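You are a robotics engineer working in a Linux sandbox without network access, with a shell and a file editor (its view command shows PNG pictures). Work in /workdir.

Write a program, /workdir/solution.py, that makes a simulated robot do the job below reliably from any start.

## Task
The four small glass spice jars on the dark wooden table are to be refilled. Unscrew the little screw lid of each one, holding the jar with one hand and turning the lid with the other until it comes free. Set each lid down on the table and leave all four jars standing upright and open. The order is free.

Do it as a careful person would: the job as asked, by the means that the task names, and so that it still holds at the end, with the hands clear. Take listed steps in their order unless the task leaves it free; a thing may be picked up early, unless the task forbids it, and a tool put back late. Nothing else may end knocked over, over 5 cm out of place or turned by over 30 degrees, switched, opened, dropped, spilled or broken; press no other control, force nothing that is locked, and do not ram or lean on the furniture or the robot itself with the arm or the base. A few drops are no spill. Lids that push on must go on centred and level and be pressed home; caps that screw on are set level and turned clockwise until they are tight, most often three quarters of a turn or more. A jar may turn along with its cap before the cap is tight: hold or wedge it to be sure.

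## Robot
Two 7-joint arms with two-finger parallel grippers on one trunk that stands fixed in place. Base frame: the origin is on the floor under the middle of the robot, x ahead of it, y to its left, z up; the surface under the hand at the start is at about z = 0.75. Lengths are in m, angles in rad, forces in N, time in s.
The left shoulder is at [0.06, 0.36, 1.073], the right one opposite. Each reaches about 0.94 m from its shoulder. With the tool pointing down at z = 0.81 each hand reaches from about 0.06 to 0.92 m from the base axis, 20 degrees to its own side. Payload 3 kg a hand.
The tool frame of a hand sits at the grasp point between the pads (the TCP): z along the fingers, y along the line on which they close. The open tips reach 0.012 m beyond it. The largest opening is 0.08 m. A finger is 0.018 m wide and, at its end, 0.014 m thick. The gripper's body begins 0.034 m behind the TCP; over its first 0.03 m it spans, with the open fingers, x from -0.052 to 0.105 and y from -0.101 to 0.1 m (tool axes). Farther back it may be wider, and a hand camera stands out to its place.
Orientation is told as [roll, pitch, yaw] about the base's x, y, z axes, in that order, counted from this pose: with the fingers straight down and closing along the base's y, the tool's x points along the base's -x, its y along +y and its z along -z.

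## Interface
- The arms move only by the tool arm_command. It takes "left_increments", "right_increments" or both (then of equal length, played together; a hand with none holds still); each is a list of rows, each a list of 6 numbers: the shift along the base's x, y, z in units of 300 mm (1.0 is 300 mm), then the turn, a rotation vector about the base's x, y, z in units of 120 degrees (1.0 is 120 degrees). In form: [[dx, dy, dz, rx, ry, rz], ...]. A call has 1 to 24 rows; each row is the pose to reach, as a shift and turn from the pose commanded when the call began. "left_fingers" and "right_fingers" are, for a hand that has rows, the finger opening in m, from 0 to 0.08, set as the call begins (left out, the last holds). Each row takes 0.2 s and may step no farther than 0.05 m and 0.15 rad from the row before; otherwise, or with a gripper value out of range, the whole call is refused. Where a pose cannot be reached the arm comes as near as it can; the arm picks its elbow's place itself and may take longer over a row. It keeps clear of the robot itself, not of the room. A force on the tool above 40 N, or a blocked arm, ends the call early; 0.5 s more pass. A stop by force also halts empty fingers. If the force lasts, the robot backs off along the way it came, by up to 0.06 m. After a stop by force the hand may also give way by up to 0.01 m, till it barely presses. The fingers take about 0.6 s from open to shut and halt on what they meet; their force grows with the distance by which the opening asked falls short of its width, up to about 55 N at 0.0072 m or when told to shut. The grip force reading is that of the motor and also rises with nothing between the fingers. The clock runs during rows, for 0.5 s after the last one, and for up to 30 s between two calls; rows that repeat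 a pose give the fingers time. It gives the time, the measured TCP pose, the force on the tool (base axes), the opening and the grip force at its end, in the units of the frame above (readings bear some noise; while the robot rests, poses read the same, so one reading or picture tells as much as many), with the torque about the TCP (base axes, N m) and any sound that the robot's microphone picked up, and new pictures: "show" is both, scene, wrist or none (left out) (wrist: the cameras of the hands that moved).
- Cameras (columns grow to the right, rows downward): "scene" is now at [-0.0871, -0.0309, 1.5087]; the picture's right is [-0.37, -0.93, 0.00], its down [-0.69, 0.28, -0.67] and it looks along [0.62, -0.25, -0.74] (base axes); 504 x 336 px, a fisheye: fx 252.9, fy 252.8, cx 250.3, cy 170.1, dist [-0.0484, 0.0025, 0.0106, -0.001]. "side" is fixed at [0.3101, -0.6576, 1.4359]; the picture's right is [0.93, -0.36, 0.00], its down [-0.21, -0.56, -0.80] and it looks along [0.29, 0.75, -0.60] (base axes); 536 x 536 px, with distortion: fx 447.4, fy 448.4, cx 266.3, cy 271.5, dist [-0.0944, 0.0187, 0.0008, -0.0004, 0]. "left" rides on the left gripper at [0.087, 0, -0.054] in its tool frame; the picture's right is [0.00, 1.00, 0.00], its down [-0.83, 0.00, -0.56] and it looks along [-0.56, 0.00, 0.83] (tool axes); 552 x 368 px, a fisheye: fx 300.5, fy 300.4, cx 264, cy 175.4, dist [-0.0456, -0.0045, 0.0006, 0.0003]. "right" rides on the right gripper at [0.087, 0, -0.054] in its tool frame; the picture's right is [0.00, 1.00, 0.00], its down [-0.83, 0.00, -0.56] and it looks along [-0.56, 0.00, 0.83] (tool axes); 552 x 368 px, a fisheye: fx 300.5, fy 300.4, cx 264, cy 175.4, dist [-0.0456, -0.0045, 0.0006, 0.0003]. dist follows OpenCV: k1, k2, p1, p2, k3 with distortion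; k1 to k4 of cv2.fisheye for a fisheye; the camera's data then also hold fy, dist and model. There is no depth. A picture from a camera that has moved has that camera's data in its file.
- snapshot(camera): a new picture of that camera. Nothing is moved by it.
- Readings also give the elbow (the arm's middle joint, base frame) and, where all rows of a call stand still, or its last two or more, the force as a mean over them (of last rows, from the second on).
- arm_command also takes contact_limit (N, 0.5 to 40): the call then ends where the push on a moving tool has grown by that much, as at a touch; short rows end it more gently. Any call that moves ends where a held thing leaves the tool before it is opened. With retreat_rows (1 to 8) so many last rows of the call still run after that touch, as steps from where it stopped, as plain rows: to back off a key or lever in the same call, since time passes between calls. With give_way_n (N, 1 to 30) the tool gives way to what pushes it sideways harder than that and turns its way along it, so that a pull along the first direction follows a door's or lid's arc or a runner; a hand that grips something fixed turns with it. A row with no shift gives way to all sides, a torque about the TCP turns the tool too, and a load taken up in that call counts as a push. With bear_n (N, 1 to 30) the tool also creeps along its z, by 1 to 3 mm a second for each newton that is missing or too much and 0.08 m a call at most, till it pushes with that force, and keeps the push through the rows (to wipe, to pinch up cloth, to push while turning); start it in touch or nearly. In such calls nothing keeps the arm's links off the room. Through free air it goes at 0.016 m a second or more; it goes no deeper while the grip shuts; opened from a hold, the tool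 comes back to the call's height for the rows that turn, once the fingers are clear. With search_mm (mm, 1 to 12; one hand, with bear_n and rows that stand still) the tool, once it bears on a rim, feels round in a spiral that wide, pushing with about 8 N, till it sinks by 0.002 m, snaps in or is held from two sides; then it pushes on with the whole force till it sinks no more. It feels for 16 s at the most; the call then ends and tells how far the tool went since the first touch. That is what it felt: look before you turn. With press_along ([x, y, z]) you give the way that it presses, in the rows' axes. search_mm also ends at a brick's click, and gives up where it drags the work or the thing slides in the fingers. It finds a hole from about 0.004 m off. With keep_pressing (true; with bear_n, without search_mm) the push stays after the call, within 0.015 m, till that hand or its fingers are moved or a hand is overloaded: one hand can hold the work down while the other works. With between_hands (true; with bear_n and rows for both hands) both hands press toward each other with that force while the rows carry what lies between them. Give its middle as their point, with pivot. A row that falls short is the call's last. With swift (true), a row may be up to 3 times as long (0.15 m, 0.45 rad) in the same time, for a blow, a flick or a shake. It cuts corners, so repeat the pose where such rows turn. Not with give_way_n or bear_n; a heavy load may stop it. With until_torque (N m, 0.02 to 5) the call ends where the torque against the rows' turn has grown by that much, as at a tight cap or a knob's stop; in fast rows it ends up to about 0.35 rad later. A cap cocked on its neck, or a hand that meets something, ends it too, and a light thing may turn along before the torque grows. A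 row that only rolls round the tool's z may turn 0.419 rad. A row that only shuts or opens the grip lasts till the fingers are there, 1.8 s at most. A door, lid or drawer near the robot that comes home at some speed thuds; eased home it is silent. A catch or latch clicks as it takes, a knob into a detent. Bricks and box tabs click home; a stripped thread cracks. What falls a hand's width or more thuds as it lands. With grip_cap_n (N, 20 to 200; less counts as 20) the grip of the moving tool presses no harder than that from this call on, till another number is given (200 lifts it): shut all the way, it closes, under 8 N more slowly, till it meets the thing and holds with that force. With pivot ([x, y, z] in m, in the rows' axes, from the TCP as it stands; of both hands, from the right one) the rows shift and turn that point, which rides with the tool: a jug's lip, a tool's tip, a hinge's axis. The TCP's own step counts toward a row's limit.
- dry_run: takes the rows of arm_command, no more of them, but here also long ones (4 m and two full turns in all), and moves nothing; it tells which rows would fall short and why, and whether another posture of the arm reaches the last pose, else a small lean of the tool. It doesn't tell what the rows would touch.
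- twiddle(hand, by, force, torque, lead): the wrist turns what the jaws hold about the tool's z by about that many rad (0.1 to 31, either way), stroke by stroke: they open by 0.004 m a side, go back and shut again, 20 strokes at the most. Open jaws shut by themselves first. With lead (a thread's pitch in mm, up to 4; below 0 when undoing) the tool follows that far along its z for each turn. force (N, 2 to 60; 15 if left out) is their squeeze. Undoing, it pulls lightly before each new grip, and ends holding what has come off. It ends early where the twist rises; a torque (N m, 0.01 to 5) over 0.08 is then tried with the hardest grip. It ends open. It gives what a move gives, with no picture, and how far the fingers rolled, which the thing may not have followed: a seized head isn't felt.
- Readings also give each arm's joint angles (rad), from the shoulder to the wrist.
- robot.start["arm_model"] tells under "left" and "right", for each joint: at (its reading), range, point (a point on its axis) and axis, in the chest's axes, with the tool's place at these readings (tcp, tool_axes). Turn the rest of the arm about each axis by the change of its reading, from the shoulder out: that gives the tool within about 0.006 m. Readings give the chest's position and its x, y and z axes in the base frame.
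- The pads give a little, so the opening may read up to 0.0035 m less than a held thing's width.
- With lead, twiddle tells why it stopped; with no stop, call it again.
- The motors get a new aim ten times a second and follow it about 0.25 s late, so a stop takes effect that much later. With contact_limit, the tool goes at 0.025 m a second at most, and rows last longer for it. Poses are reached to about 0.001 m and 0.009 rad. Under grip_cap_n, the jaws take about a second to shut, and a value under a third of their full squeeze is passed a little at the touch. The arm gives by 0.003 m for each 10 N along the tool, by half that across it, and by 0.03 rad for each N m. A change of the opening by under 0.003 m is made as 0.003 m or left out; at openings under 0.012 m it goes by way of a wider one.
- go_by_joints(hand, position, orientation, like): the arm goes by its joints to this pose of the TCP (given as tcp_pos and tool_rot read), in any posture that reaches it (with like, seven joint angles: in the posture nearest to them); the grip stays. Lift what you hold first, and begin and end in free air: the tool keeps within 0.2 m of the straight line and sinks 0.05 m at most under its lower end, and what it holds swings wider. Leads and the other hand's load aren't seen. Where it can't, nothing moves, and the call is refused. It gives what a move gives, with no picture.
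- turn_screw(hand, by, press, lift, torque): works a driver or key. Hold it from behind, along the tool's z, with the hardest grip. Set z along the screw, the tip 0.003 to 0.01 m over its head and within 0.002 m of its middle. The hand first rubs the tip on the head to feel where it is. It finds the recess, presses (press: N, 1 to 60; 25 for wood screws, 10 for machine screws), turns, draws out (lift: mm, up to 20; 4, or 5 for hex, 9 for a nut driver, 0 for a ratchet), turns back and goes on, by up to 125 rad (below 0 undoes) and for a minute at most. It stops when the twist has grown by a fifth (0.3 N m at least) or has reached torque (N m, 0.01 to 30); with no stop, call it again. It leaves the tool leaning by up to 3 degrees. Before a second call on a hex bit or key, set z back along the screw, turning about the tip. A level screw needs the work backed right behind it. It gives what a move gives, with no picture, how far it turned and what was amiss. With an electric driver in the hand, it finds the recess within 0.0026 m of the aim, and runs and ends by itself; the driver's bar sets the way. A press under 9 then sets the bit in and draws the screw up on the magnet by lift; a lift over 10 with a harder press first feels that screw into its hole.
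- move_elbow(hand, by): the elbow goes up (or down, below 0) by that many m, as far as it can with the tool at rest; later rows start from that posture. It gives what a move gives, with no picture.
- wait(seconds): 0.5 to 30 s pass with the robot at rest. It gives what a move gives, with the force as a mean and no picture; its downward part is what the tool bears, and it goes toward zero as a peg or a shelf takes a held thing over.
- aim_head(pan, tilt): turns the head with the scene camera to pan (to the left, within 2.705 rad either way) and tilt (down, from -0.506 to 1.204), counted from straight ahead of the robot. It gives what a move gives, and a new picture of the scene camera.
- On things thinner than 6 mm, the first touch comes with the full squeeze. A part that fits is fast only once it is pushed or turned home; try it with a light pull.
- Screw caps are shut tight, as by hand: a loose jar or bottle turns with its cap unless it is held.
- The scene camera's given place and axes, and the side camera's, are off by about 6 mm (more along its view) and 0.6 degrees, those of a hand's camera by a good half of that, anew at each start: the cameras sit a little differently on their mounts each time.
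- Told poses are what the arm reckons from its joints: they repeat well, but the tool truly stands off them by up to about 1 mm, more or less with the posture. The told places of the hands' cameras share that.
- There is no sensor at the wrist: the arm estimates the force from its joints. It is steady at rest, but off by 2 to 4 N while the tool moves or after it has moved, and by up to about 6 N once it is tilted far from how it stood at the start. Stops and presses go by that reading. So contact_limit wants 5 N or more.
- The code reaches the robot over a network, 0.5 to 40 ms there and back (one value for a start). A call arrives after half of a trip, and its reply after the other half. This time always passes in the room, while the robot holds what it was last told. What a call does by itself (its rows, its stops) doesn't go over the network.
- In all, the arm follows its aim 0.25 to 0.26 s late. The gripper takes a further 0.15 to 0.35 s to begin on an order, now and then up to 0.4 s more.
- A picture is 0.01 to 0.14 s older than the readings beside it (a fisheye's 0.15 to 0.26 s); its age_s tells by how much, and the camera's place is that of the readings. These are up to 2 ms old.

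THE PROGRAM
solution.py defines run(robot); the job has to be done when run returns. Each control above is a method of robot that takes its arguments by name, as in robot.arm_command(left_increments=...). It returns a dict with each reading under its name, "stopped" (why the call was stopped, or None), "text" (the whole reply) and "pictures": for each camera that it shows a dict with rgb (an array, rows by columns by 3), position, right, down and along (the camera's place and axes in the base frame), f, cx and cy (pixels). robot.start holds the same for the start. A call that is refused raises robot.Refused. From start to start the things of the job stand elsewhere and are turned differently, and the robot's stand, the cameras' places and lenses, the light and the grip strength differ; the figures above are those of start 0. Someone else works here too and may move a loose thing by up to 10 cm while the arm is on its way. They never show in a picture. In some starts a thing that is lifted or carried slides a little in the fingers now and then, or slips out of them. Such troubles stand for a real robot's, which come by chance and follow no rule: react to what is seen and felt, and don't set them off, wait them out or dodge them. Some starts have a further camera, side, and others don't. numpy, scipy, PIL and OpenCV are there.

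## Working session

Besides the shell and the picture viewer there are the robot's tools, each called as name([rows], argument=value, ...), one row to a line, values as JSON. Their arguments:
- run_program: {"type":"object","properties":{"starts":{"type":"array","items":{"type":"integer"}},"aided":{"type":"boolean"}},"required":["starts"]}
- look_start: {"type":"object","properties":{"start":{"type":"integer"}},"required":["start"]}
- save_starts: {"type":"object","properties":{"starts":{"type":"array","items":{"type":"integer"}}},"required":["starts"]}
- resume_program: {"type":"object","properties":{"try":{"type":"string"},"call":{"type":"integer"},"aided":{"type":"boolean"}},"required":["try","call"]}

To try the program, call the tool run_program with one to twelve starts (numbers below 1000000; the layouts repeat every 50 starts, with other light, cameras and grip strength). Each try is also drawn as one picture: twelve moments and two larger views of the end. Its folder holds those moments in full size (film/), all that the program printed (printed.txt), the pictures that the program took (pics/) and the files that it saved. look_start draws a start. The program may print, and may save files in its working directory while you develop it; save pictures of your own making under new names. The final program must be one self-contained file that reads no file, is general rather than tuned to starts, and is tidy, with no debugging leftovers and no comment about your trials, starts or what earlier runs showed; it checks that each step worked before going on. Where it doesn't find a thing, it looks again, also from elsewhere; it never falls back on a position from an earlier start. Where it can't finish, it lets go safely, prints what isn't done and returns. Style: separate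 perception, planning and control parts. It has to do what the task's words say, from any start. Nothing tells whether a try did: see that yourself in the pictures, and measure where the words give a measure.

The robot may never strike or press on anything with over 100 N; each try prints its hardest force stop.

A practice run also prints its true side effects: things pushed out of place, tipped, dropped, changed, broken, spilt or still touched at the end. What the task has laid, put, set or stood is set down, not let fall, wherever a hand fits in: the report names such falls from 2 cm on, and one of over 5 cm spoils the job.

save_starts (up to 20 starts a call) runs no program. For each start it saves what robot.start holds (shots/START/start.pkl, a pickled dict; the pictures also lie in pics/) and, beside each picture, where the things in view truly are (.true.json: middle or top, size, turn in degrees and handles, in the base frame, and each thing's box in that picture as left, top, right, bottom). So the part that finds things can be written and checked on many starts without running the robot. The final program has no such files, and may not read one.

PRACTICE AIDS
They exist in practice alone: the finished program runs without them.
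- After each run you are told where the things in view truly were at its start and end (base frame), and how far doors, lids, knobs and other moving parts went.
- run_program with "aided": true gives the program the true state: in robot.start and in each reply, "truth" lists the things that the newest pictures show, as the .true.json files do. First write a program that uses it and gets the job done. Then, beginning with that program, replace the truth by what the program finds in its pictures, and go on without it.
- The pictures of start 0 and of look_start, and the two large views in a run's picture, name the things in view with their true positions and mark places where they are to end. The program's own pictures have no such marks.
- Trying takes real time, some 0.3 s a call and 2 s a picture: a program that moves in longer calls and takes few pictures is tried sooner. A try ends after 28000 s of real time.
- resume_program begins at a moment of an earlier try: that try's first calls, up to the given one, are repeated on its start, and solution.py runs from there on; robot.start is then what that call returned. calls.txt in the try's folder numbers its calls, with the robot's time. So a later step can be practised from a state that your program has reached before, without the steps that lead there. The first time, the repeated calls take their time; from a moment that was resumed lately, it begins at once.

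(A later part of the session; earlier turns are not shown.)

View /workdir/dev/t.png

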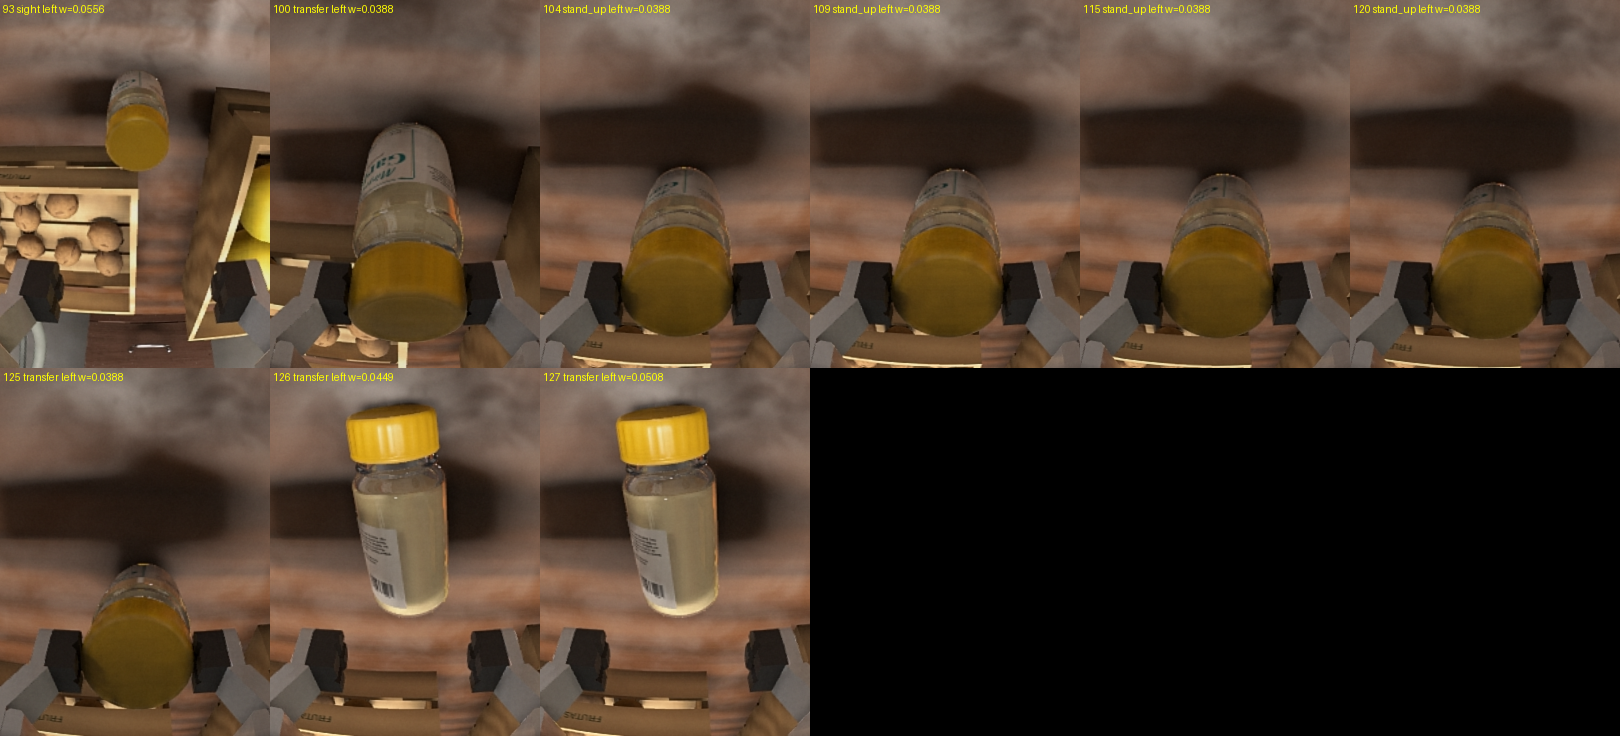

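```bash
cd /workdir; wc -l dev/p*.py; cat dev/p0_head.py dev/p6_control.py
```

```text
  257 dev/p0_head.py
   70 dev/p1_view.py
  317 dev/p2_lids.py
   86 dev/p3_table.py
   69 dev/p4_things.py
  396 dev/p5_plan.py
  149 dev/p6_control.py
  331 dev/p7_job.py
    9 dev/pm.py
   24 dev/pulls.py
 1708 total
"""Unscrew the four spice jars and set their lids down on the table.

One hand, held level with its camera up, grips a jar where it stands. The other hand, leaning
away from it, turns the lid in strokes until a light pull lifts it, and sets it down nearby.
A jar that both hands cannot get at is first carried, just above the table, to a place where
they can, and is put back at the end; if it slides and leans on the way, it is stood upright
before it is let go. A hand leaves only once its camera shows that what it held stays behind.
The table is surveyed after every step, so that a thing that was moved is found again, and a
lid that fell is taken up and set down properly.

Parts: models of the things and the robot, perception, planning, control, the job.
"""
import contextlib
import functools
import heapq
import itertools
from dataclasses import dataclass, field, replace

import cv2
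import numpy as np
from scipy import ndimage, optimize
from scipy.spatial.transform import Rotation

# ======================================================================================
# Models of the things and of the robot
# ======================================================================================

HANDS = ("left", "right")
OTHER = {"left": "right", "right": "left"}
SIDE = {"left": 1.0, "right": -1.0}
UP = np.array([0.0, 0.0, 1.0])

TABLE_Z = 0.75
JAR_COUNT = 4
JAR_RADIUS = 0.0215
JAR_TOP = TABLE_Z + 0.103
NECK_RADIUS = 0.017
RIM_TOP = TABLE_Z + 0.0995
SPICE_TOP = TABLE_Z + 0.065
LID_RADIUS = 0.0195
LID_HEIGHT = 0.018
LAID_LID_TOP = TABLE_Z + LID_HEIGHT
CRATE_TOP = TABLE_Z + 0.105
PUMPKIN_TOP = TABLE_Z + 0.18
IN_PLACE = 0.036

FULL_OPENING = 0.08
FINGERS_DOWN = np.diag([-1.0, 1.0, -1.0])


@dataclass(frozen=True)
class Kind:
    """A kind of thing: the height of the disc that it shows from above, and how it is taken from above."""
    name: str
    top: float
    grip_z: float
    grip_radius: float
    leans: tuple = (0.0, 20.0, -20.0, 35.0)


SHUT_JAR = Kind("shut jar", JAR_TOP, JAR_TOP - 0.006, LID_RADIUS)
OPEN_JAR = Kind("open jar", SPICE_TOP, JAR_TOP - 0.006, NECK_RADIUS)
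LID = Kind("lid", LAID_LID_TOP, LAID_LID_TOP - 0.001, LID_RADIUS, leans=(0.0, 20.0, -20.0, 30.0, -45.0))


def turn(axis, angle):
    """Rotation matrices about the x (0), y (1) or z (2) axis."""
    angle = np.asarray(angle, float)
    i, j = (axis + 1) % 3, (axis + 2) % 3
    matrix = np.zeros(angle.shape + (3, 3))
    matrix[..., axis, axis] = 1.0
    matrix[..., i, i] = matrix[..., j, j] = np.cos(angle)
    matrix[..., j, i] = np.sin(angle)
    matrix[..., i, j] = -np.sin(angle)
    return matrix


def attitude(heading, lean=0.0, roll=0.0):
    """Tool axes with the fingers swung up from straight down by `lean`, toward `heading` (degrees)."""
    heading, lean, roll = np.radians([heading, lean, roll])
    return turn(2, heading) @ turn(1, -lean) @ FINGERS_DOWN @ turn(2, roll)


def direction(heading):
    return np.array([np.cos(np.radians(heading)), np.sin(np.radians(heading)), 0.0])


def at_height(xy, z):
    xy = np.asarray(xy, float)[..., :2]
    return np.concatenate([xy, np.full(xy.shape[:-1] + (1,), z)], axis=-1)


def distance(a, b):
    return np.linalg.norm(np.asarray(a)[..., :2] - np.asarray(b)[..., :2], axis=-1)


def sphere_row(start, end, radius, count):
    return np.column_stack([np.linspace(start, end, count), np.full(count, radius)])


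def hand_spheres(opening):
    """The gripper as spheres (x, y, z, radius) in the tool frame."""
    parts = [sphere_row([0, -0.08, -0.065], [0, 0.08, -0.065], 0.024, 9),
             sphere_row([0, -0.075, -0.09], [0, 0.075, -0.09], 0.028, 7),
             sphere_row([0, -0.07, -0.128], [0, 0.07, -0.128], 0.027, 5),
             sphere_row([-0.039, 0, -0.052], [-0.039, 0, -0.072], 0.017, 3),
             sphere_row([0.04, 0, -0.091], [0.07, 0, -0.078], 0.008, 3),
             sphere_row([0.093, 0, -0.066], [0.093, 0, -0.066], 0.02, 1)]
    for side in (-1, 1):
        pad = opening / 2
        parts += [sphere_row([side * 0.009, -0.09, -0.047], [side * 0.009, 0.09, -0.047], 0.013, 11),
                  sphere_row([0, side * (pad + 0.006), 0.003], [0, side * (pad + 0.006), -0.005], 0.011, 2),
                  sphere_row([0, side * (pad + 0.014), -0.017], [0, side * (pad + 0.015), -0.03], 0.013, 2)]
    return np.vstack(parts)


def place_hand(position, axes, opening):
    spheres = hand_spheres(opening)
    return np.column_stack([position + spheres[:, :3] @ axes.T, spheres[:, 3]])


class Arm:
    """Kinematics and shape of one arm. Points are given for the arm stretched straight up."""

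    ELBOW = np.array([0.0825, 0.0, 0.316])
    WRIST = np.array([0.0, 0.0, 0.7])
    TOOL = np.array([-0.088, 0.0, 0.907])
    PIVOTS = (np.zeros(3), np.zeros(3), np.zeros(3), ELBOW, WRIST, WRIST, TOOL)
    AXES = (2, 1, 2, 1, 2, 1, 2)
    LINKS = {
        0: np.vstack([sphere_row([0, 0, -0.28], [0, 0, -0.06], 0.07, 4),
                      sphere_row([0, -0.065, 0], [0, 0.065, 0], 0.064, 3)]),
        2: np.vstack([sphere_row([0, 0, 0.08], [0, 0, 0.24], 0.062, 4),
                      sphere_row([0.04, 0, 0.28], [0.04, 0, 0.28], 0.065, 1)]),
        3: np.vstack([sphere_row([0.0825, -0.055, 0.316], [0.0825, 0.055, 0.316], 0.06, 3),
                      sphere_row([0.04, 0, 0.36], [0, 0, 0.41], 0.064, 2)]),
        4: np.vstack([sphere_row([0, 0, 0.45], [0, 0.01, 0.52], 0.058, 3),
                      sphere_row([0, 0.055, 0.56], [0, 0.09, 0.64], 0.04, 3),
                      sphere_row([0, 0.04, 0.7], [0, 0.075, 0.7], 0.056, 2)]),
        5: np.vstack([sphere_row([0, 0, 0.7], [-0.045, 0, 0.69], 0.053, 2),
                      sphere_row([-0.088, 0, 0.66], [-0.088, 0, 0.78], 0.047, 6)]),
    }
    UPPER_ARM = slice(0, 12)
    WRIST_AND_HAND = slice(23, None)
    MOVING = slice(7, None)

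    def __init__(self, start, hand):
        model = start["arm_model"][hand]
        self.shoulder = np.add(model["point"][0], start["chest position"])
        self.limits = np.array(model["range"])
        self.mirror = np.sign(model["axis"][0][2])
        self.signs = np.where(np.array(self.AXES) == 2, self.mirror, 1.0)

    def frames(self, joints):
        joints = np.atleast_2d(joints) * self.signs
        axes = np.tile(np.eye(3), (len(joints), 1, 1))
        origin = np.tile(self.shoulder, (len(joints), 1))
        frames = []
        for pivot, axis, angle in zip(self.PIVOTS, self.AXES, joints.T):
            step = turn(axis, angle)
            origin = origin + np.einsum("nij,nj->ni", axes, pivot - step @ pivot)
            axes = axes @ step
            frames.append((axes, origin))
        return frames

    def tool(self, joints):
        axes, origin = self.frames(joints)[-1]
        return axes @ self.TOOL + origin, axes

    def spheres(self, joints, opening=FULL_OPENING):
        """Spheres (posture, sphere, xyzr) that cover the arm and its hand."""
        frames = self.frames(joints)
        links = {k: spheres * [1, self.mirror, 1, 1] for k, spheres in self.LINKS.items()}
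        links[6] = hand_spheres(opening) + np.append(self.TOOL, 0)
        parts = []
        for k, spheres in links.items():
            axes, origin = frames[k]
            centres = spheres[:, :3] @ axes.transpose(0, 2, 1) + origin[:, None]
            radii = np.broadcast_to(spheres[:, 3:], centres.shape[:2] + (1,))
            parts.append(np.concatenate([centres, radii], axis=2))
        return np.concatenate(parts, axis=1)

    def margin(self, joints):
        """How far a posture is from the nearest joint limit, or from a stretched elbow."""
        to_limit = np.minimum(joints - self.limits[:, 0], self.limits[:, 1] - joints).min(-1)
        return np.minimum(to_limit, joints[..., 3] - 0.55)

    def postures(self, position, axes, samples=120):
        """Postures that reach a tool pose, in closed form for a sweep of the last joint."""
        q7 = np.linspace(*self.limits[6], samples) * self.signs[6]
        link6 = axes @ turn(2, -q7)
        wrist = position + link6 @ (self.WRIST - self.TOOL)
        reach = np.einsum("nji,nj->ni", link6, self.shoulder - wrist)
        forearm = self.WRIST - self.ELBOW
        upper, fore = np.linalg.norm(self.ELBOW), np.linalg.norm(forearm)
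        cosine = (upper ** 2 + fore ** 2 - (reach ** 2).sum(1)) / (2 * upper * fore)
        q4 = (np.pi - np.arccos(np.clip(cosine, -1, 1))
              + np.arctan2(self.ELBOW[0], self.ELBOW[2]) + np.arctan2(self.ELBOW[0], forearm[2]))
        bent = turn(1, -q4) @ -self.ELBOW - forearm
        sine = -reach[:, 1] / bent[:, 0]
        valid = (np.abs(cosine) < 1) & (np.abs(sine) < 1)
        found = []
        for q5 in (np.arcsin(np.clip(sine, -1, 1)), np.pi - np.arcsin(np.clip(sine, -1, 1))):
            q6 = np.arctan2(bent[:, 0] * np.cos(q5), bent[:, 2]) - np.arctan2(reach[:, 0], reach[:, 2])
            link3 = link6 @ turn(1, -q6) @ turn(2, -q5) @ turn(1, -q4)
            for s in (1, -1):
                q1 = np.arctan2(s * link3[:, 1, 2], s * link3[:, 0, 2])
                q2 = s * np.arccos(np.clip(link3[:, 2, 2], -1, 1))
                q3 = np.arctan2(s * link3[:, 2, 1], -s * link3[:, 2, 0])
                found.append((np.column_stack([q1, q2, q3, q4, q5, q6, q7]) * self.signs)[valid])
        middle = self.limits.mean(1)
        joints = (np.vstack(found) - middle + np.pi) % (2 * np.pi) - np.pi + middle
        return joints[self.margin(joints) > 0]

    def step_toward(self, joints, position, axes):
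        """One damped least-squares step of several postures toward a pose, and the error before it."""
        frames = self.frames(joints)
        tool_axes, origin = frames[-1]
        tool = tool_axes @ self.TOOL + origin
        twist = Rotation.from_matrix(axes @ tool_axes.transpose(0, 2, 1)).as_rotvec()
        error = np.hstack([position - tool, 0.3 * twist])
        jacobian = np.empty((len(joints), 6, 7))
        for k, (link_axes, link_origin) in enumerate(frames):
            axis = link_axes[:, :, self.AXES[k]] * self.signs[k]
            jacobian[:, :3, k] = np.cross(axis, tool - link_axes @ self.PIVOTS[k] - link_origin)
            jacobian[:, 3:, k] = 0.3 * axis
        transposed = jacobian.transpose(0, 2, 1)
        weights = np.linalg.solve(jacobian @ transposed + 1e-4 * np.eye(6), error[..., None])
        return joints + (transposed @ weights)[..., 0], np.linalg.norm(error, axis=1)

    def follow(self, joints, poses):
        """Postures (start, pose, joint) along poses when the joints move least, and which starts keep up."""
        joints = np.atleast_2d(joints)
        path, keeps_up = [], np.ones(len(joints), bool)
        for position, axes in poses:
            before = joints
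            for _ in range(3):
                joints, error = self.step_toward(joints, position, axes)
            keeps_up &= (error < 0.002) & (np.abs(joints - before).max(1) < 0.6)
            path.append(joints)
        return np.stack(path, axis=1), keeps_up


def between(start, end, step=0.04, angle_step=0.25):
    """Poses along the straight way from one pose to another, without the first."""
    shift = end[0] - start[0]
    twist = Rotation.from_matrix(end[1] @ start[1].T).as_rotvec()
    count = int(np.ceil(max(np.linalg.norm(shift) / step, np.linalg.norm(twist) / angle_step, 1)))
    return [(start[0] + shift * k / count, Rotation.from_rotvec(twist * k / count).as_matrix() @ start[1])
            for k in range(1, count + 1)]


def along(poses, step=0.04, angle_step=0.25):
    """Poses along the straight ways that join several poses, without the first."""
    return [pose for start, end in zip(poses, poses[1:]) for pose in between(start, end, step, angle_step)]


# ======================================================================================
# Control
# ======================================================================================

LIGHT_GRIP, FULL_GRIP = 25.0, 200.0


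class Trouble(Exception):
    """A step did not go as planned."""


class Snag(Exception):
    """A thing does not come off a pad, so the hand must not be moved."""


def persistently(step, *arguments):
    """Do a step that is safe to repeat, up to three times if it is cut short."""
    for _ in range(2):
        with contextlib.suppress(Trouble):
            return step(*arguments)
    return step(*arguments)


class Body:
    """Moves the robot, keeps its latest readings, and checks that each move arrived."""

    ROW_SHIFT, ROW_TURN, ROWS_PER_CALL = 0.3, np.radians(120.0), 20

    def __init__(self, robot):
        self.robot = robot
        self.state = dict(robot.start)
        self.arms = {hand: Arm(robot.start, hand) for hand in HANDS}
        self.aims = {hand: self.pose(hand) for hand in HANDS}

    def pose(self, hand):
        axes = Rotation.from_euler("xyz", self.state[f"{hand}_tool_rot"]).as_matrix() @ FINGERS_DOWN
        return np.array(self.state[f"{hand}_tcp_pos"], float), axes

    def joints(self, hand):
        return np.array(self.state[f"{hand}_joint angles"], float)

    def width(self, hand):
        return self.state[f"{hand}_gripper_width"]

    def force(self, hand):
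        return np.array(self.state[f"{hand}_force"], float)

    def spheres(self):
        return np.vstack([self.arms[hand].spheres(self.joints(hand), self.width(hand))[0] for hand in HANDS])

    def call(self, control, **arguments):
        try:
            reply = getattr(self.robot, control)(**arguments)
        except self.robot.Refused as refusal:
            raise Trouble(f"{control} was refused: {refusal}") from refusal
        self.state.update(reply)
        return reply

    def settle(self):
        self.call("wait", seconds=0.5)

    def picture(self, camera):
        return self.call("snapshot", camera=camera)["pictures"][camera]

    def move(self, hand, poses, step=0.03, **options):
        """Go straight from pose to pose. Gives the reason if the move was stopped, else None."""
        way = along([self.aims[hand]] + poses, step, 0.13)
        for first in range(0, len(way), self.ROWS_PER_CALL):
            part = way[first:first + self.ROWS_PER_CALL]
            position, axes = self.aims[hand]
            rows = [np.append((p - position) / self.ROW_SHIFT,
                              Rotation.from_matrix(a @ axes.T).as_rotvec() / self.ROW_TURN).tolist() for p, a in part]
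            stopped = self.call("arm_command", **{f"{hand}_increments": rows}, **options)["stopped"]
            self.aims[hand] = self.pose(hand) if stopped else part[-1]
            if stopped:
                return stopped
        return None

    def check_arrival(self, hand, stopped):
        (position, axes), (aim, aim_axes) = self.pose(hand), self.aims[hand]
        if stopped or np.linalg.norm(position - aim) > 0.008 or np.abs(axes - aim_axes).max() > 0.08:
            self.aims[hand] = position, axes
            raise Trouble(f"the {hand} hand did not arrive: {stopped or 'it fell short'}")

    def go(self, hand, poses, step=0.03, **options):
        self.check_arrival(hand, self.move(hand, poses, step, **options))

    def feel_way(self, hand, poses):
        """Go slowly, and give up at a touch."""
        self.go(hand, poses, 0.008, contact_limit=8.0)

    def swing(self, hand, pose, joints):
        """Go to a pose by the joints, into a given posture."""
        orientation = Rotation.from_matrix(pose[1] @ FINGERS_DOWN).as_euler("xyz")
        reply = self.call("go_by_joints", hand=hand, position=pose[0].tolist(), orientation=orientation.tolist(),
                          like=joints.tolist())
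        self.aims[hand] = pose
        self.check_arrival(hand, reply["stopped"])

    def set_fingers(self, hand, opening, force=FULL_GRIP):
        self.move(hand, [self.aims[hand]], grip_cap_n=force, **{f"{hand}_fingers": opening})

    def open(self, hand, opening):
        for _ in range(3):
            if abs(self.width(hand) - opening) < 0.004:
                return
            self.set_fingers(hand, opening)
        raise Trouble(f"the {hand} hand did not open")

    def holds(self, hand, radius):
        return abs(self.width(hand) - 2 * radius + 0.001) < 0.005

    def grip(self, hand, radius, force):
        self.set_fingers(hand, 0.0, force)
        if self.width(hand) > 2 * radius + 0.001:
            self.set_fingers(hand, 0.0, force)
        if not self.holds(hand, radius):
            raise Trouble(f"the {hand} hand shut to {self.width(hand):.4f} m instead of {2 * radius} m")

    def check_load(self, hand, kind):
        if not self.holds(hand, kind.grip_radius):
            raise Trouble(f"the {kind.name} slid out of the {hand} hand")

    def lower(self, hand, kind):
        """Lower a load until something bears it. Gives the tool's height then, or None if nothing did."""
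        position, axes = self.aims[hand]
        touched = self.move(hand, [(at_height(position, kind.grip_z - 0.014), axes)], 0.002, contact_limit=6.0)
        return self.pose(hand)[0][2] if touched else None

    def set_down(self, hand, kind):
        """Rest a load on the table. Gives how far it has slid down in the fingers."""
        self.check_load(hand, kind)
        height = self.lower(hand, kind)
        self.check_load(hand, kind)
        if height is None or height > kind.grip_z + 0.015:
            raise Trouble(f"the {kind.name} did not meet the table where it should")
        return height - kind.grip_z

    @contextlib.contextmanager
    def carrying(self, hand, kind):
        """If the way is cut short with the load still in the hand, lower the load so that it can be let go."""
        try:
            yield
        except Trouble:
            if self.holds(hand, kind.grip_radius):
                self.lower(hand, kind)
            raise
```

```bash
cd /workdir; cat dev/p7_job.py
```

```text
# ======================================================================================
# The job
# ======================================================================================

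class Job:
    """Looks at the table, does one thing, and looks again, until nothing is left to do."""

    REST = {hand: (np.array([0.4, 0.33 * SIDE[hand], 1.23]), attitude(-18.0 * SIDE[hand])) for hand in HANDS}
    LOOKOUTS = {hand: [(np.array([0.42, 0.12 * side, 1.1]), attitude(35.0 * side)),
                       (np.array([0.58, 0.25 * side, 1.12]), attitude(-90.0 * side))] for hand, side in SIDE.items()}
    MOST_ROUNDS = 40
    MOST_FAILURES = 5
    MOST_STROKES = 12
    MOST_RELEASES = 10
    MOST_RIGHTINGS = 4

    def __init__(self, robot):
        self.body = Body(robot)
        self.calibration = Calibration()
        self.inventory = Inventory()
        self.table = self.planner = None

    # ---- looking ----

    def view(self, camera):
        spheres = self.body.spheres()
        above_jars = spheres[spheres[:, 2] + spheres[:, 3] > JAR_TOP]
        return View(camera, self.body.picture(camera), above_jars, self.calibration.errors[camera])

    def room(self):
        jars, lids = ([thing.place for thing in self.inventory.of(*kinds)] for kinds in ([SHUT_JAR, OPEN_JAR], [LID]))
        return Room(self.table, jars, lids, NO_SPHERES)

    def tour(self, hand, poses, look):
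        """Take a hand to those of the poses that are free, look from each, and bring it back to rest."""
        room = self.planner.with_other_at_rest(self.room(), hand)
        try:
            for pose in poses:
                if self.planner.can_follow(hand, self.body.joints(hand), [pose], room):
                    self.body.go(hand, [pose], 0.04)
                    self.body.settle()
                    look()
        finally:
            self.rest(hand)

    def survey(self):
        """Find what is on the table, with both hands at rest; if something is missed, from other places too."""
        def take_stock():
            self.inventory.update(find_things(views, self.table, self.calibration.tolerance()), self.calibration)

        for hand in HANDS:
            if not np.allclose(self.body.pose(hand)[0], self.REST[hand][0], atol=0.01):
                self.rest(hand)
        self.body.settle()
        views = [self.view(camera) for camera in HANDS + ("scene",)]
        self.table = self.table or Table(views)
        self.table.follow_pumpkin(views[-1])
        take_stock()
        for hand in HANDS:
            if not self.inventory.all_seen():
                persistently(self.tour, hand, self.LOOKOUTS[hand], lambda: views.append(self.view(hand)))
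                take_stock()

    def sight(self, hand, thing, tolerance):
        sighting = sight_again(self.view(hand), thing.kind.top, thing.place, tolerance)
        if sighting is None:
            raise Trouble(f"the {hand} camera does not show {thing}")
        return sighting

    def look_closer(self, hand, thing):
        """Check with a hand's camera that a thing is still at its place, and note the place more exactly."""
        self.body.settle()
        if not thing.lid_may_sit_askew():
            thing.place = self.sight(hand, thing, 0.012).place()
        elif fit_jar([self.view(hand)], thing.place, 0.004)[1] < 0.48:
            raise Trouble(f"the {hand} camera does not show the glass of {thing}")

    def calibrate(self, hand):
        """Look at one shut jar from several sides, which tells how the hand's camera sits on its mount."""
        jars = [jar for jar in self.inventory.of(SHUT_JAR) if jar.track]
        if not jars:
            raise Trouble("no shut jar is in sight")
        jar = min(jars, key=lambda jar: distance(jar.place, [0.5, 0.1 * SIDE[hand]]) + jar.failures)
        poses = [(at_height(jar.place, JAR_TOP + 0.12), attitude(heading * SIDE[hand])) for heading in (20, -50, -120)]
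        with self.counting_failures(jar):
            self.tour(hand, poses, lambda: jar.track.append(self.sight(hand, jar, 0.018)))
        self.calibration.learn([jar.track for jar in jars])

    # ---- acting ----

    def rest(self, hand):
        persistently(self.body.swing, hand, self.REST[hand], self.planner.resting[hand])

    def opens_free(self, hand):
        """Open the fingers in small stages. Tells whether the thing between them is seen to stay behind."""
        width, views = self.body.width(hand), []
        for wider in (0.006, 0.012, 0.018, 0.024, 0.03):
            self.body.open(hand, width + wider)
            views.append(self.view(hand))
            if len(views) > 1 and not shifted_between_pads(*views[-2:], self.body.pose(hand)[0]):
                return True
        return False

    def let_go(self, hand, get_help):
        """Let go of whatever is held. If it clings to a pad, grip it again and start anew, now and then with help."""
        for release in range(self.MOST_RELEASES):
            if release:
                self.body.set_fingers(hand, 0.0, LIGHT_GRIP)
            if self.body.width(hand) < 2 * NECK_RADIUS - 0.006:
                return
            if get_help and release % 3 == 2:
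                get_help()
            if self.opens_free(hand):
                return
        raise Snag(f"a thing clings to the open {hand} hand, which therefore stays where it is")

    def pull_free(self, plan):
        """Steady a jar by its top while the hand to which it clings opens wide, and keep up that pull for a while."""
        holder = plan.holder.hand
        place = self.body.pose(holder)[0] - 0.003 * direction(plan.heading)
        _, above, (_, axes), _ = turn_poses(place, plan.heading)
        with contextlib.suppress(Trouble), self.at_work(plan.turner, LID_OPENING) as turner:
            self.body.go(turner, [above], 0.02)
            self.body.feel_way(turner, [(at_height(place, OPEN_JAR.grip_z), axes)])
            self.body.set_fingers(turner, 0.0)
            self.body.set_fingers(holder, FULL_OPENING)
            self.body.call("wait", seconds=10.0)
            self.body.set_fingers(holder, 2 * JAR_RADIUS + 0.006)

    @contextlib.contextmanager
    def at_work(self, reach, opening, get_help=None):
        """Bring a hand over its work; afterwards, whatever happened, let go and take it back to rest."""
        hand = reach.hand
        try:
            self.body.open(hand, opening)
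            self.body.swing(hand, reach.poses[0], reach.postures[0])
            yield hand
        finally:
            if self.body.width(hand) < 2 * JAR_RADIUS + 0.004:
                self.let_go(hand, get_help)
            self.body.open(hand, max(opening, self.body.width(hand)))
            position, axes = self.body.aims[hand]
            if position[2] < HOVER_Z - 0.01:
                persistently(self.body.go, hand, [(at_height(position, HOVER_Z), axes)], 0.02)
            self.rest(hand)

    def open_jar(self, jar, plan):
        with self.at_work(plan.holder, HOLD_OPENING, lambda: self.pull_free(plan)) as holder:
            self.hold_jar(holder, jar, plan.heading)
            with self.at_work(plan.turner, LID_OPENING) as turner:
                jar.lid_in_doubt = True
                self.unscrew(turner, jar.place, plan.heading)
                self.lay_lid_down(turner, plan.reserved)
                jar.kind, jar.lid_in_doubt = OPEN_JAR, False
                self.inventory.things.append(Thing(LID, self.body.pose(turner)[0][:2], set_down=True))

    def hold_jar(self, hand, jar, heading):
        (above, axes), _, _ = hold_poses(jar.place, heading)
        self.body.go(hand, [(at_height(above, JAR_TOP + 0.075), axes)])
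        for stage in (1, 2):
            self.look_closer(hand, jar)
            self.body.feel_way(hand, [hold_poses(jar.place, heading)[stage]])
        self.body.grip(hand, JAR_RADIUS, FULL_GRIP)
        if not jar.lid_may_sit_askew():
            self.look_closer(hand, jar)

    def unscrew(self, hand, xy, heading):
        """Turn the lid stroke by stroke, until a light pull lifts it."""
        _, above, begin, end = turn_poses(xy, heading)
        self.body.go(hand, [above], 0.02)
        self.body.feel_way(hand, [begin])
        for stroke in range(self.MOST_STROKES):
            self.body.grip(hand, LID_RADIUS, FULL_GRIP)
            if stroke == 0 and self.lid_lifts(hand):
                return
            self.body.go(hand, [(end[0] + 0.0012 * UP, end[1])])
            if not self.body.holds(OTHER[hand], JAR_RADIUS):
                raise Trouble("the jar is no longer held")
            if self.lid_lifts(hand):
                return
            self.body.open(hand, LID_OPENING)
            self.body.go(hand, [begin])
        raise Trouble("the lid did not come free")

    def lid_lifts(self, hand):
        """Pull lightly on the lid, and a little farther if it follows. If the thread holds it back, ease off."""
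        position, axes = self.body.aims[hand]

        def height_and_tension():
            return np.array([self.body.pose(hand)[0][2], (self.body.force(OTHER[hand]) - self.body.force(hand))[2] / 2])

        before = height_and_tension()
        for pull in (0.005, 0.008):
            self.body.go(hand, [(position + pull * UP, axes)], 0.002)
            rise, tension = height_and_tension() - before
            self.body.check_load(hand, LID)
            if rise < pull - 0.0025 or tension > 3.2:
                self.body.go(hand, [(position, axes)])
                return False
        return True

    def lay_lid_down(self, hand, reserved):
        """Take the freed lid to a place on the table; if it can't be set down there, to another."""
        holder = OTHER[hand]
        room = self.room().beside(self.body.arms[holder], self.body.joints(holder), 2 * JAR_RADIUS)
        with self.body.carrying(hand, LID):
            for _ in range(3):
                way = self.planner.lid_way(hand, self.body.joints(hand), room, reserved)
                if way is None:
                    break
                try:
                    self.body.go(hand, way[:1], 0.008)
                    self.body.go(hand, way[1:2], 0.02)
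                    self.body.feel_way(hand, way[2:])
                    self.body.set_down(hand, LID)
                    return
                except Trouble:
                    self.body.check_load(hand, LID)
                    room.lids.append(way[-1][0][:2])
            raise Trouble("there is no place for the lid")

    def transfer(self, thing, plan):
        with self.at_work(plan.reach, LID_OPENING) as hand:
            self.take_from_above(hand, thing, plan.reach.poses[0][1])
            thing.moves.append(plan)
            thing.moved_at = self.body.state["time"]
            try:
                self.carry(hand, thing.kind, plan)
            finally:
                thing.place = self.body.pose(hand)[0][:2]
            thing.set_down = True

    def take_from_above(self, hand, thing, axes):
        camera_dip = max(-axes[2, 0], 0.0)
        self.body.go(hand, [(at_height(thing.place, thing.kind.grip_z + 0.11 - 0.06 * camera_dip), axes)], 0.02)
        self.look_closer(hand, thing)
        self.body.feel_way(hand, [(at_height(thing.place, thing.kind.grip_z + rise), axes) for rise in (0.04, 0.0)])
        self.body.grip(hand, thing.kind.grip_radius, LIGHT_GRIP)

    def carry(self, hand, kind, plan):
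        """Carry a load along its route, resting it now and then. If it has slid, it stays there to be taken anew."""
        axes, z = plan.reach.poses[0][1], kind.grip_z + plan.lift
        legs = np.array_split(plan.route[1:], 1 + (len(plan.route) - 2) // 6 if plan.lift == LOW_LIFT else 1)
        upright = self.view(hand), self.body.pose(hand)[0]
        with self.body.carrying(hand, kind):
            for leg in legs:
                self.body.go(hand, [(at_height(self.body.aims[hand][0], z), axes)], 0.005)
                self.body.go(hand, [(at_height(xy, z), axes) for xy in leg], 0.012)
                if self.body.set_down(hand, kind) > 0.002:
                    if kind is not LID:
                        self.stand_up(hand, kind, upright)
                    return

    def stand_up(self, hand, kind, upright):
        """While a jar leans in the fingers, press its foot on the table, bring its top over it and set it down anew."""
        for attempt in range(self.MOST_RIGHTINGS):
            position, axes = self.body.pose(hand)[0], self.body.aims[hand][1]
            offset = foot_offset(*upright, self.view(hand), position)
            if np.linalg.norm(offset) < 0.008:
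                return
            shift = offset * min(0.027 / np.linalg.norm(offset), 1.0)
            pressed, lifted = position - (0.003 + 0.001 * attempt) * UP, position + 0.004 * UP
            self.body.go(hand, [(point, axes) for point in (pressed, pressed + shift, lifted + shift, lifted)], 0.004)
            self.body.set_down(hand, kind)

    # ---- deciding ----

    @staticmethod
    @contextlib.contextmanager
    def counting_failures(thing):
        thing.failures += 1
        yield
        thing.failures = 0

    def carry_out(self, thing, plan):
        with self.counting_failures(thing):
            (self.open_jar if isinstance(plan, Opening) else self.transfer)(thing, plan)

    def attempt(self, step, *arguments):
        """Do a step and look at the table afresh. Tells whether the step went through."""
        went_through = False
        try:
            step(*arguments)
            went_through = True
        except Trouble as trouble:
            print(f"Looking again, because {trouble}.")
        self.survey()
        return went_through

    def prepare(self):
        for hand in HANDS:
            persistently(self.body.go, hand, [self.REST[hand]], 0.04)
        self.body.call("aim_head", pan=0.0, tilt=0.85)
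        self.planner = Planner(self.body.arms, {hand: self.body.joints(hand) for hand in HANDS})
        self.survey()
        for hand in HANDS:
            any(self.attempt(self.calibrate, hand) for _ in range(3))

    def work(self):
        self.prepare()
        for _ in range(self.MOST_ROUNDS):
            things = [thing for thing in self.inventory.things if thing.track and thing.failures < self.MOST_FAILURES]
            step = next(self.planner.steps(things, self.room()), None)
            if step is None:
                break
            self.attempt(self.carry_out, *step)

    def shortfalls(self):
        """What the latest survey shows as not done."""
        for kind, things in ((SHUT_JAR, "jars"), (LID, "lids")):
            if self.inventory.missing(kind):
                yield f"{self.inventory.missing(kind)} of the {things} could not be found"
        for thing in self.inventory.things:
            if not thing.track:
                yield f"{thing} is no longer seen"
            elif thing.kind is SHUT_JAR:
                yield f"{thing} has not been opened"
            elif thing.is_away():
                yield f"{thing} has not been put back"
            elif thing.kind is LID and not thing.set_down:
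                yield f"{thing} lies where it fell"


def run(robot):
    job, reasons = Job(robot), []
    try:
        job.work()
    except (Trouble, Snag) as trouble:
        reasons.append(f"the work was stopped, because {trouble}")
    shortfalls = "; ".join([*reasons, *job.shortfalls()])
    print(f"Not done: {shortfalls}." if shortfalls else "All four jars stand open, and their lids lie on the table.")
```

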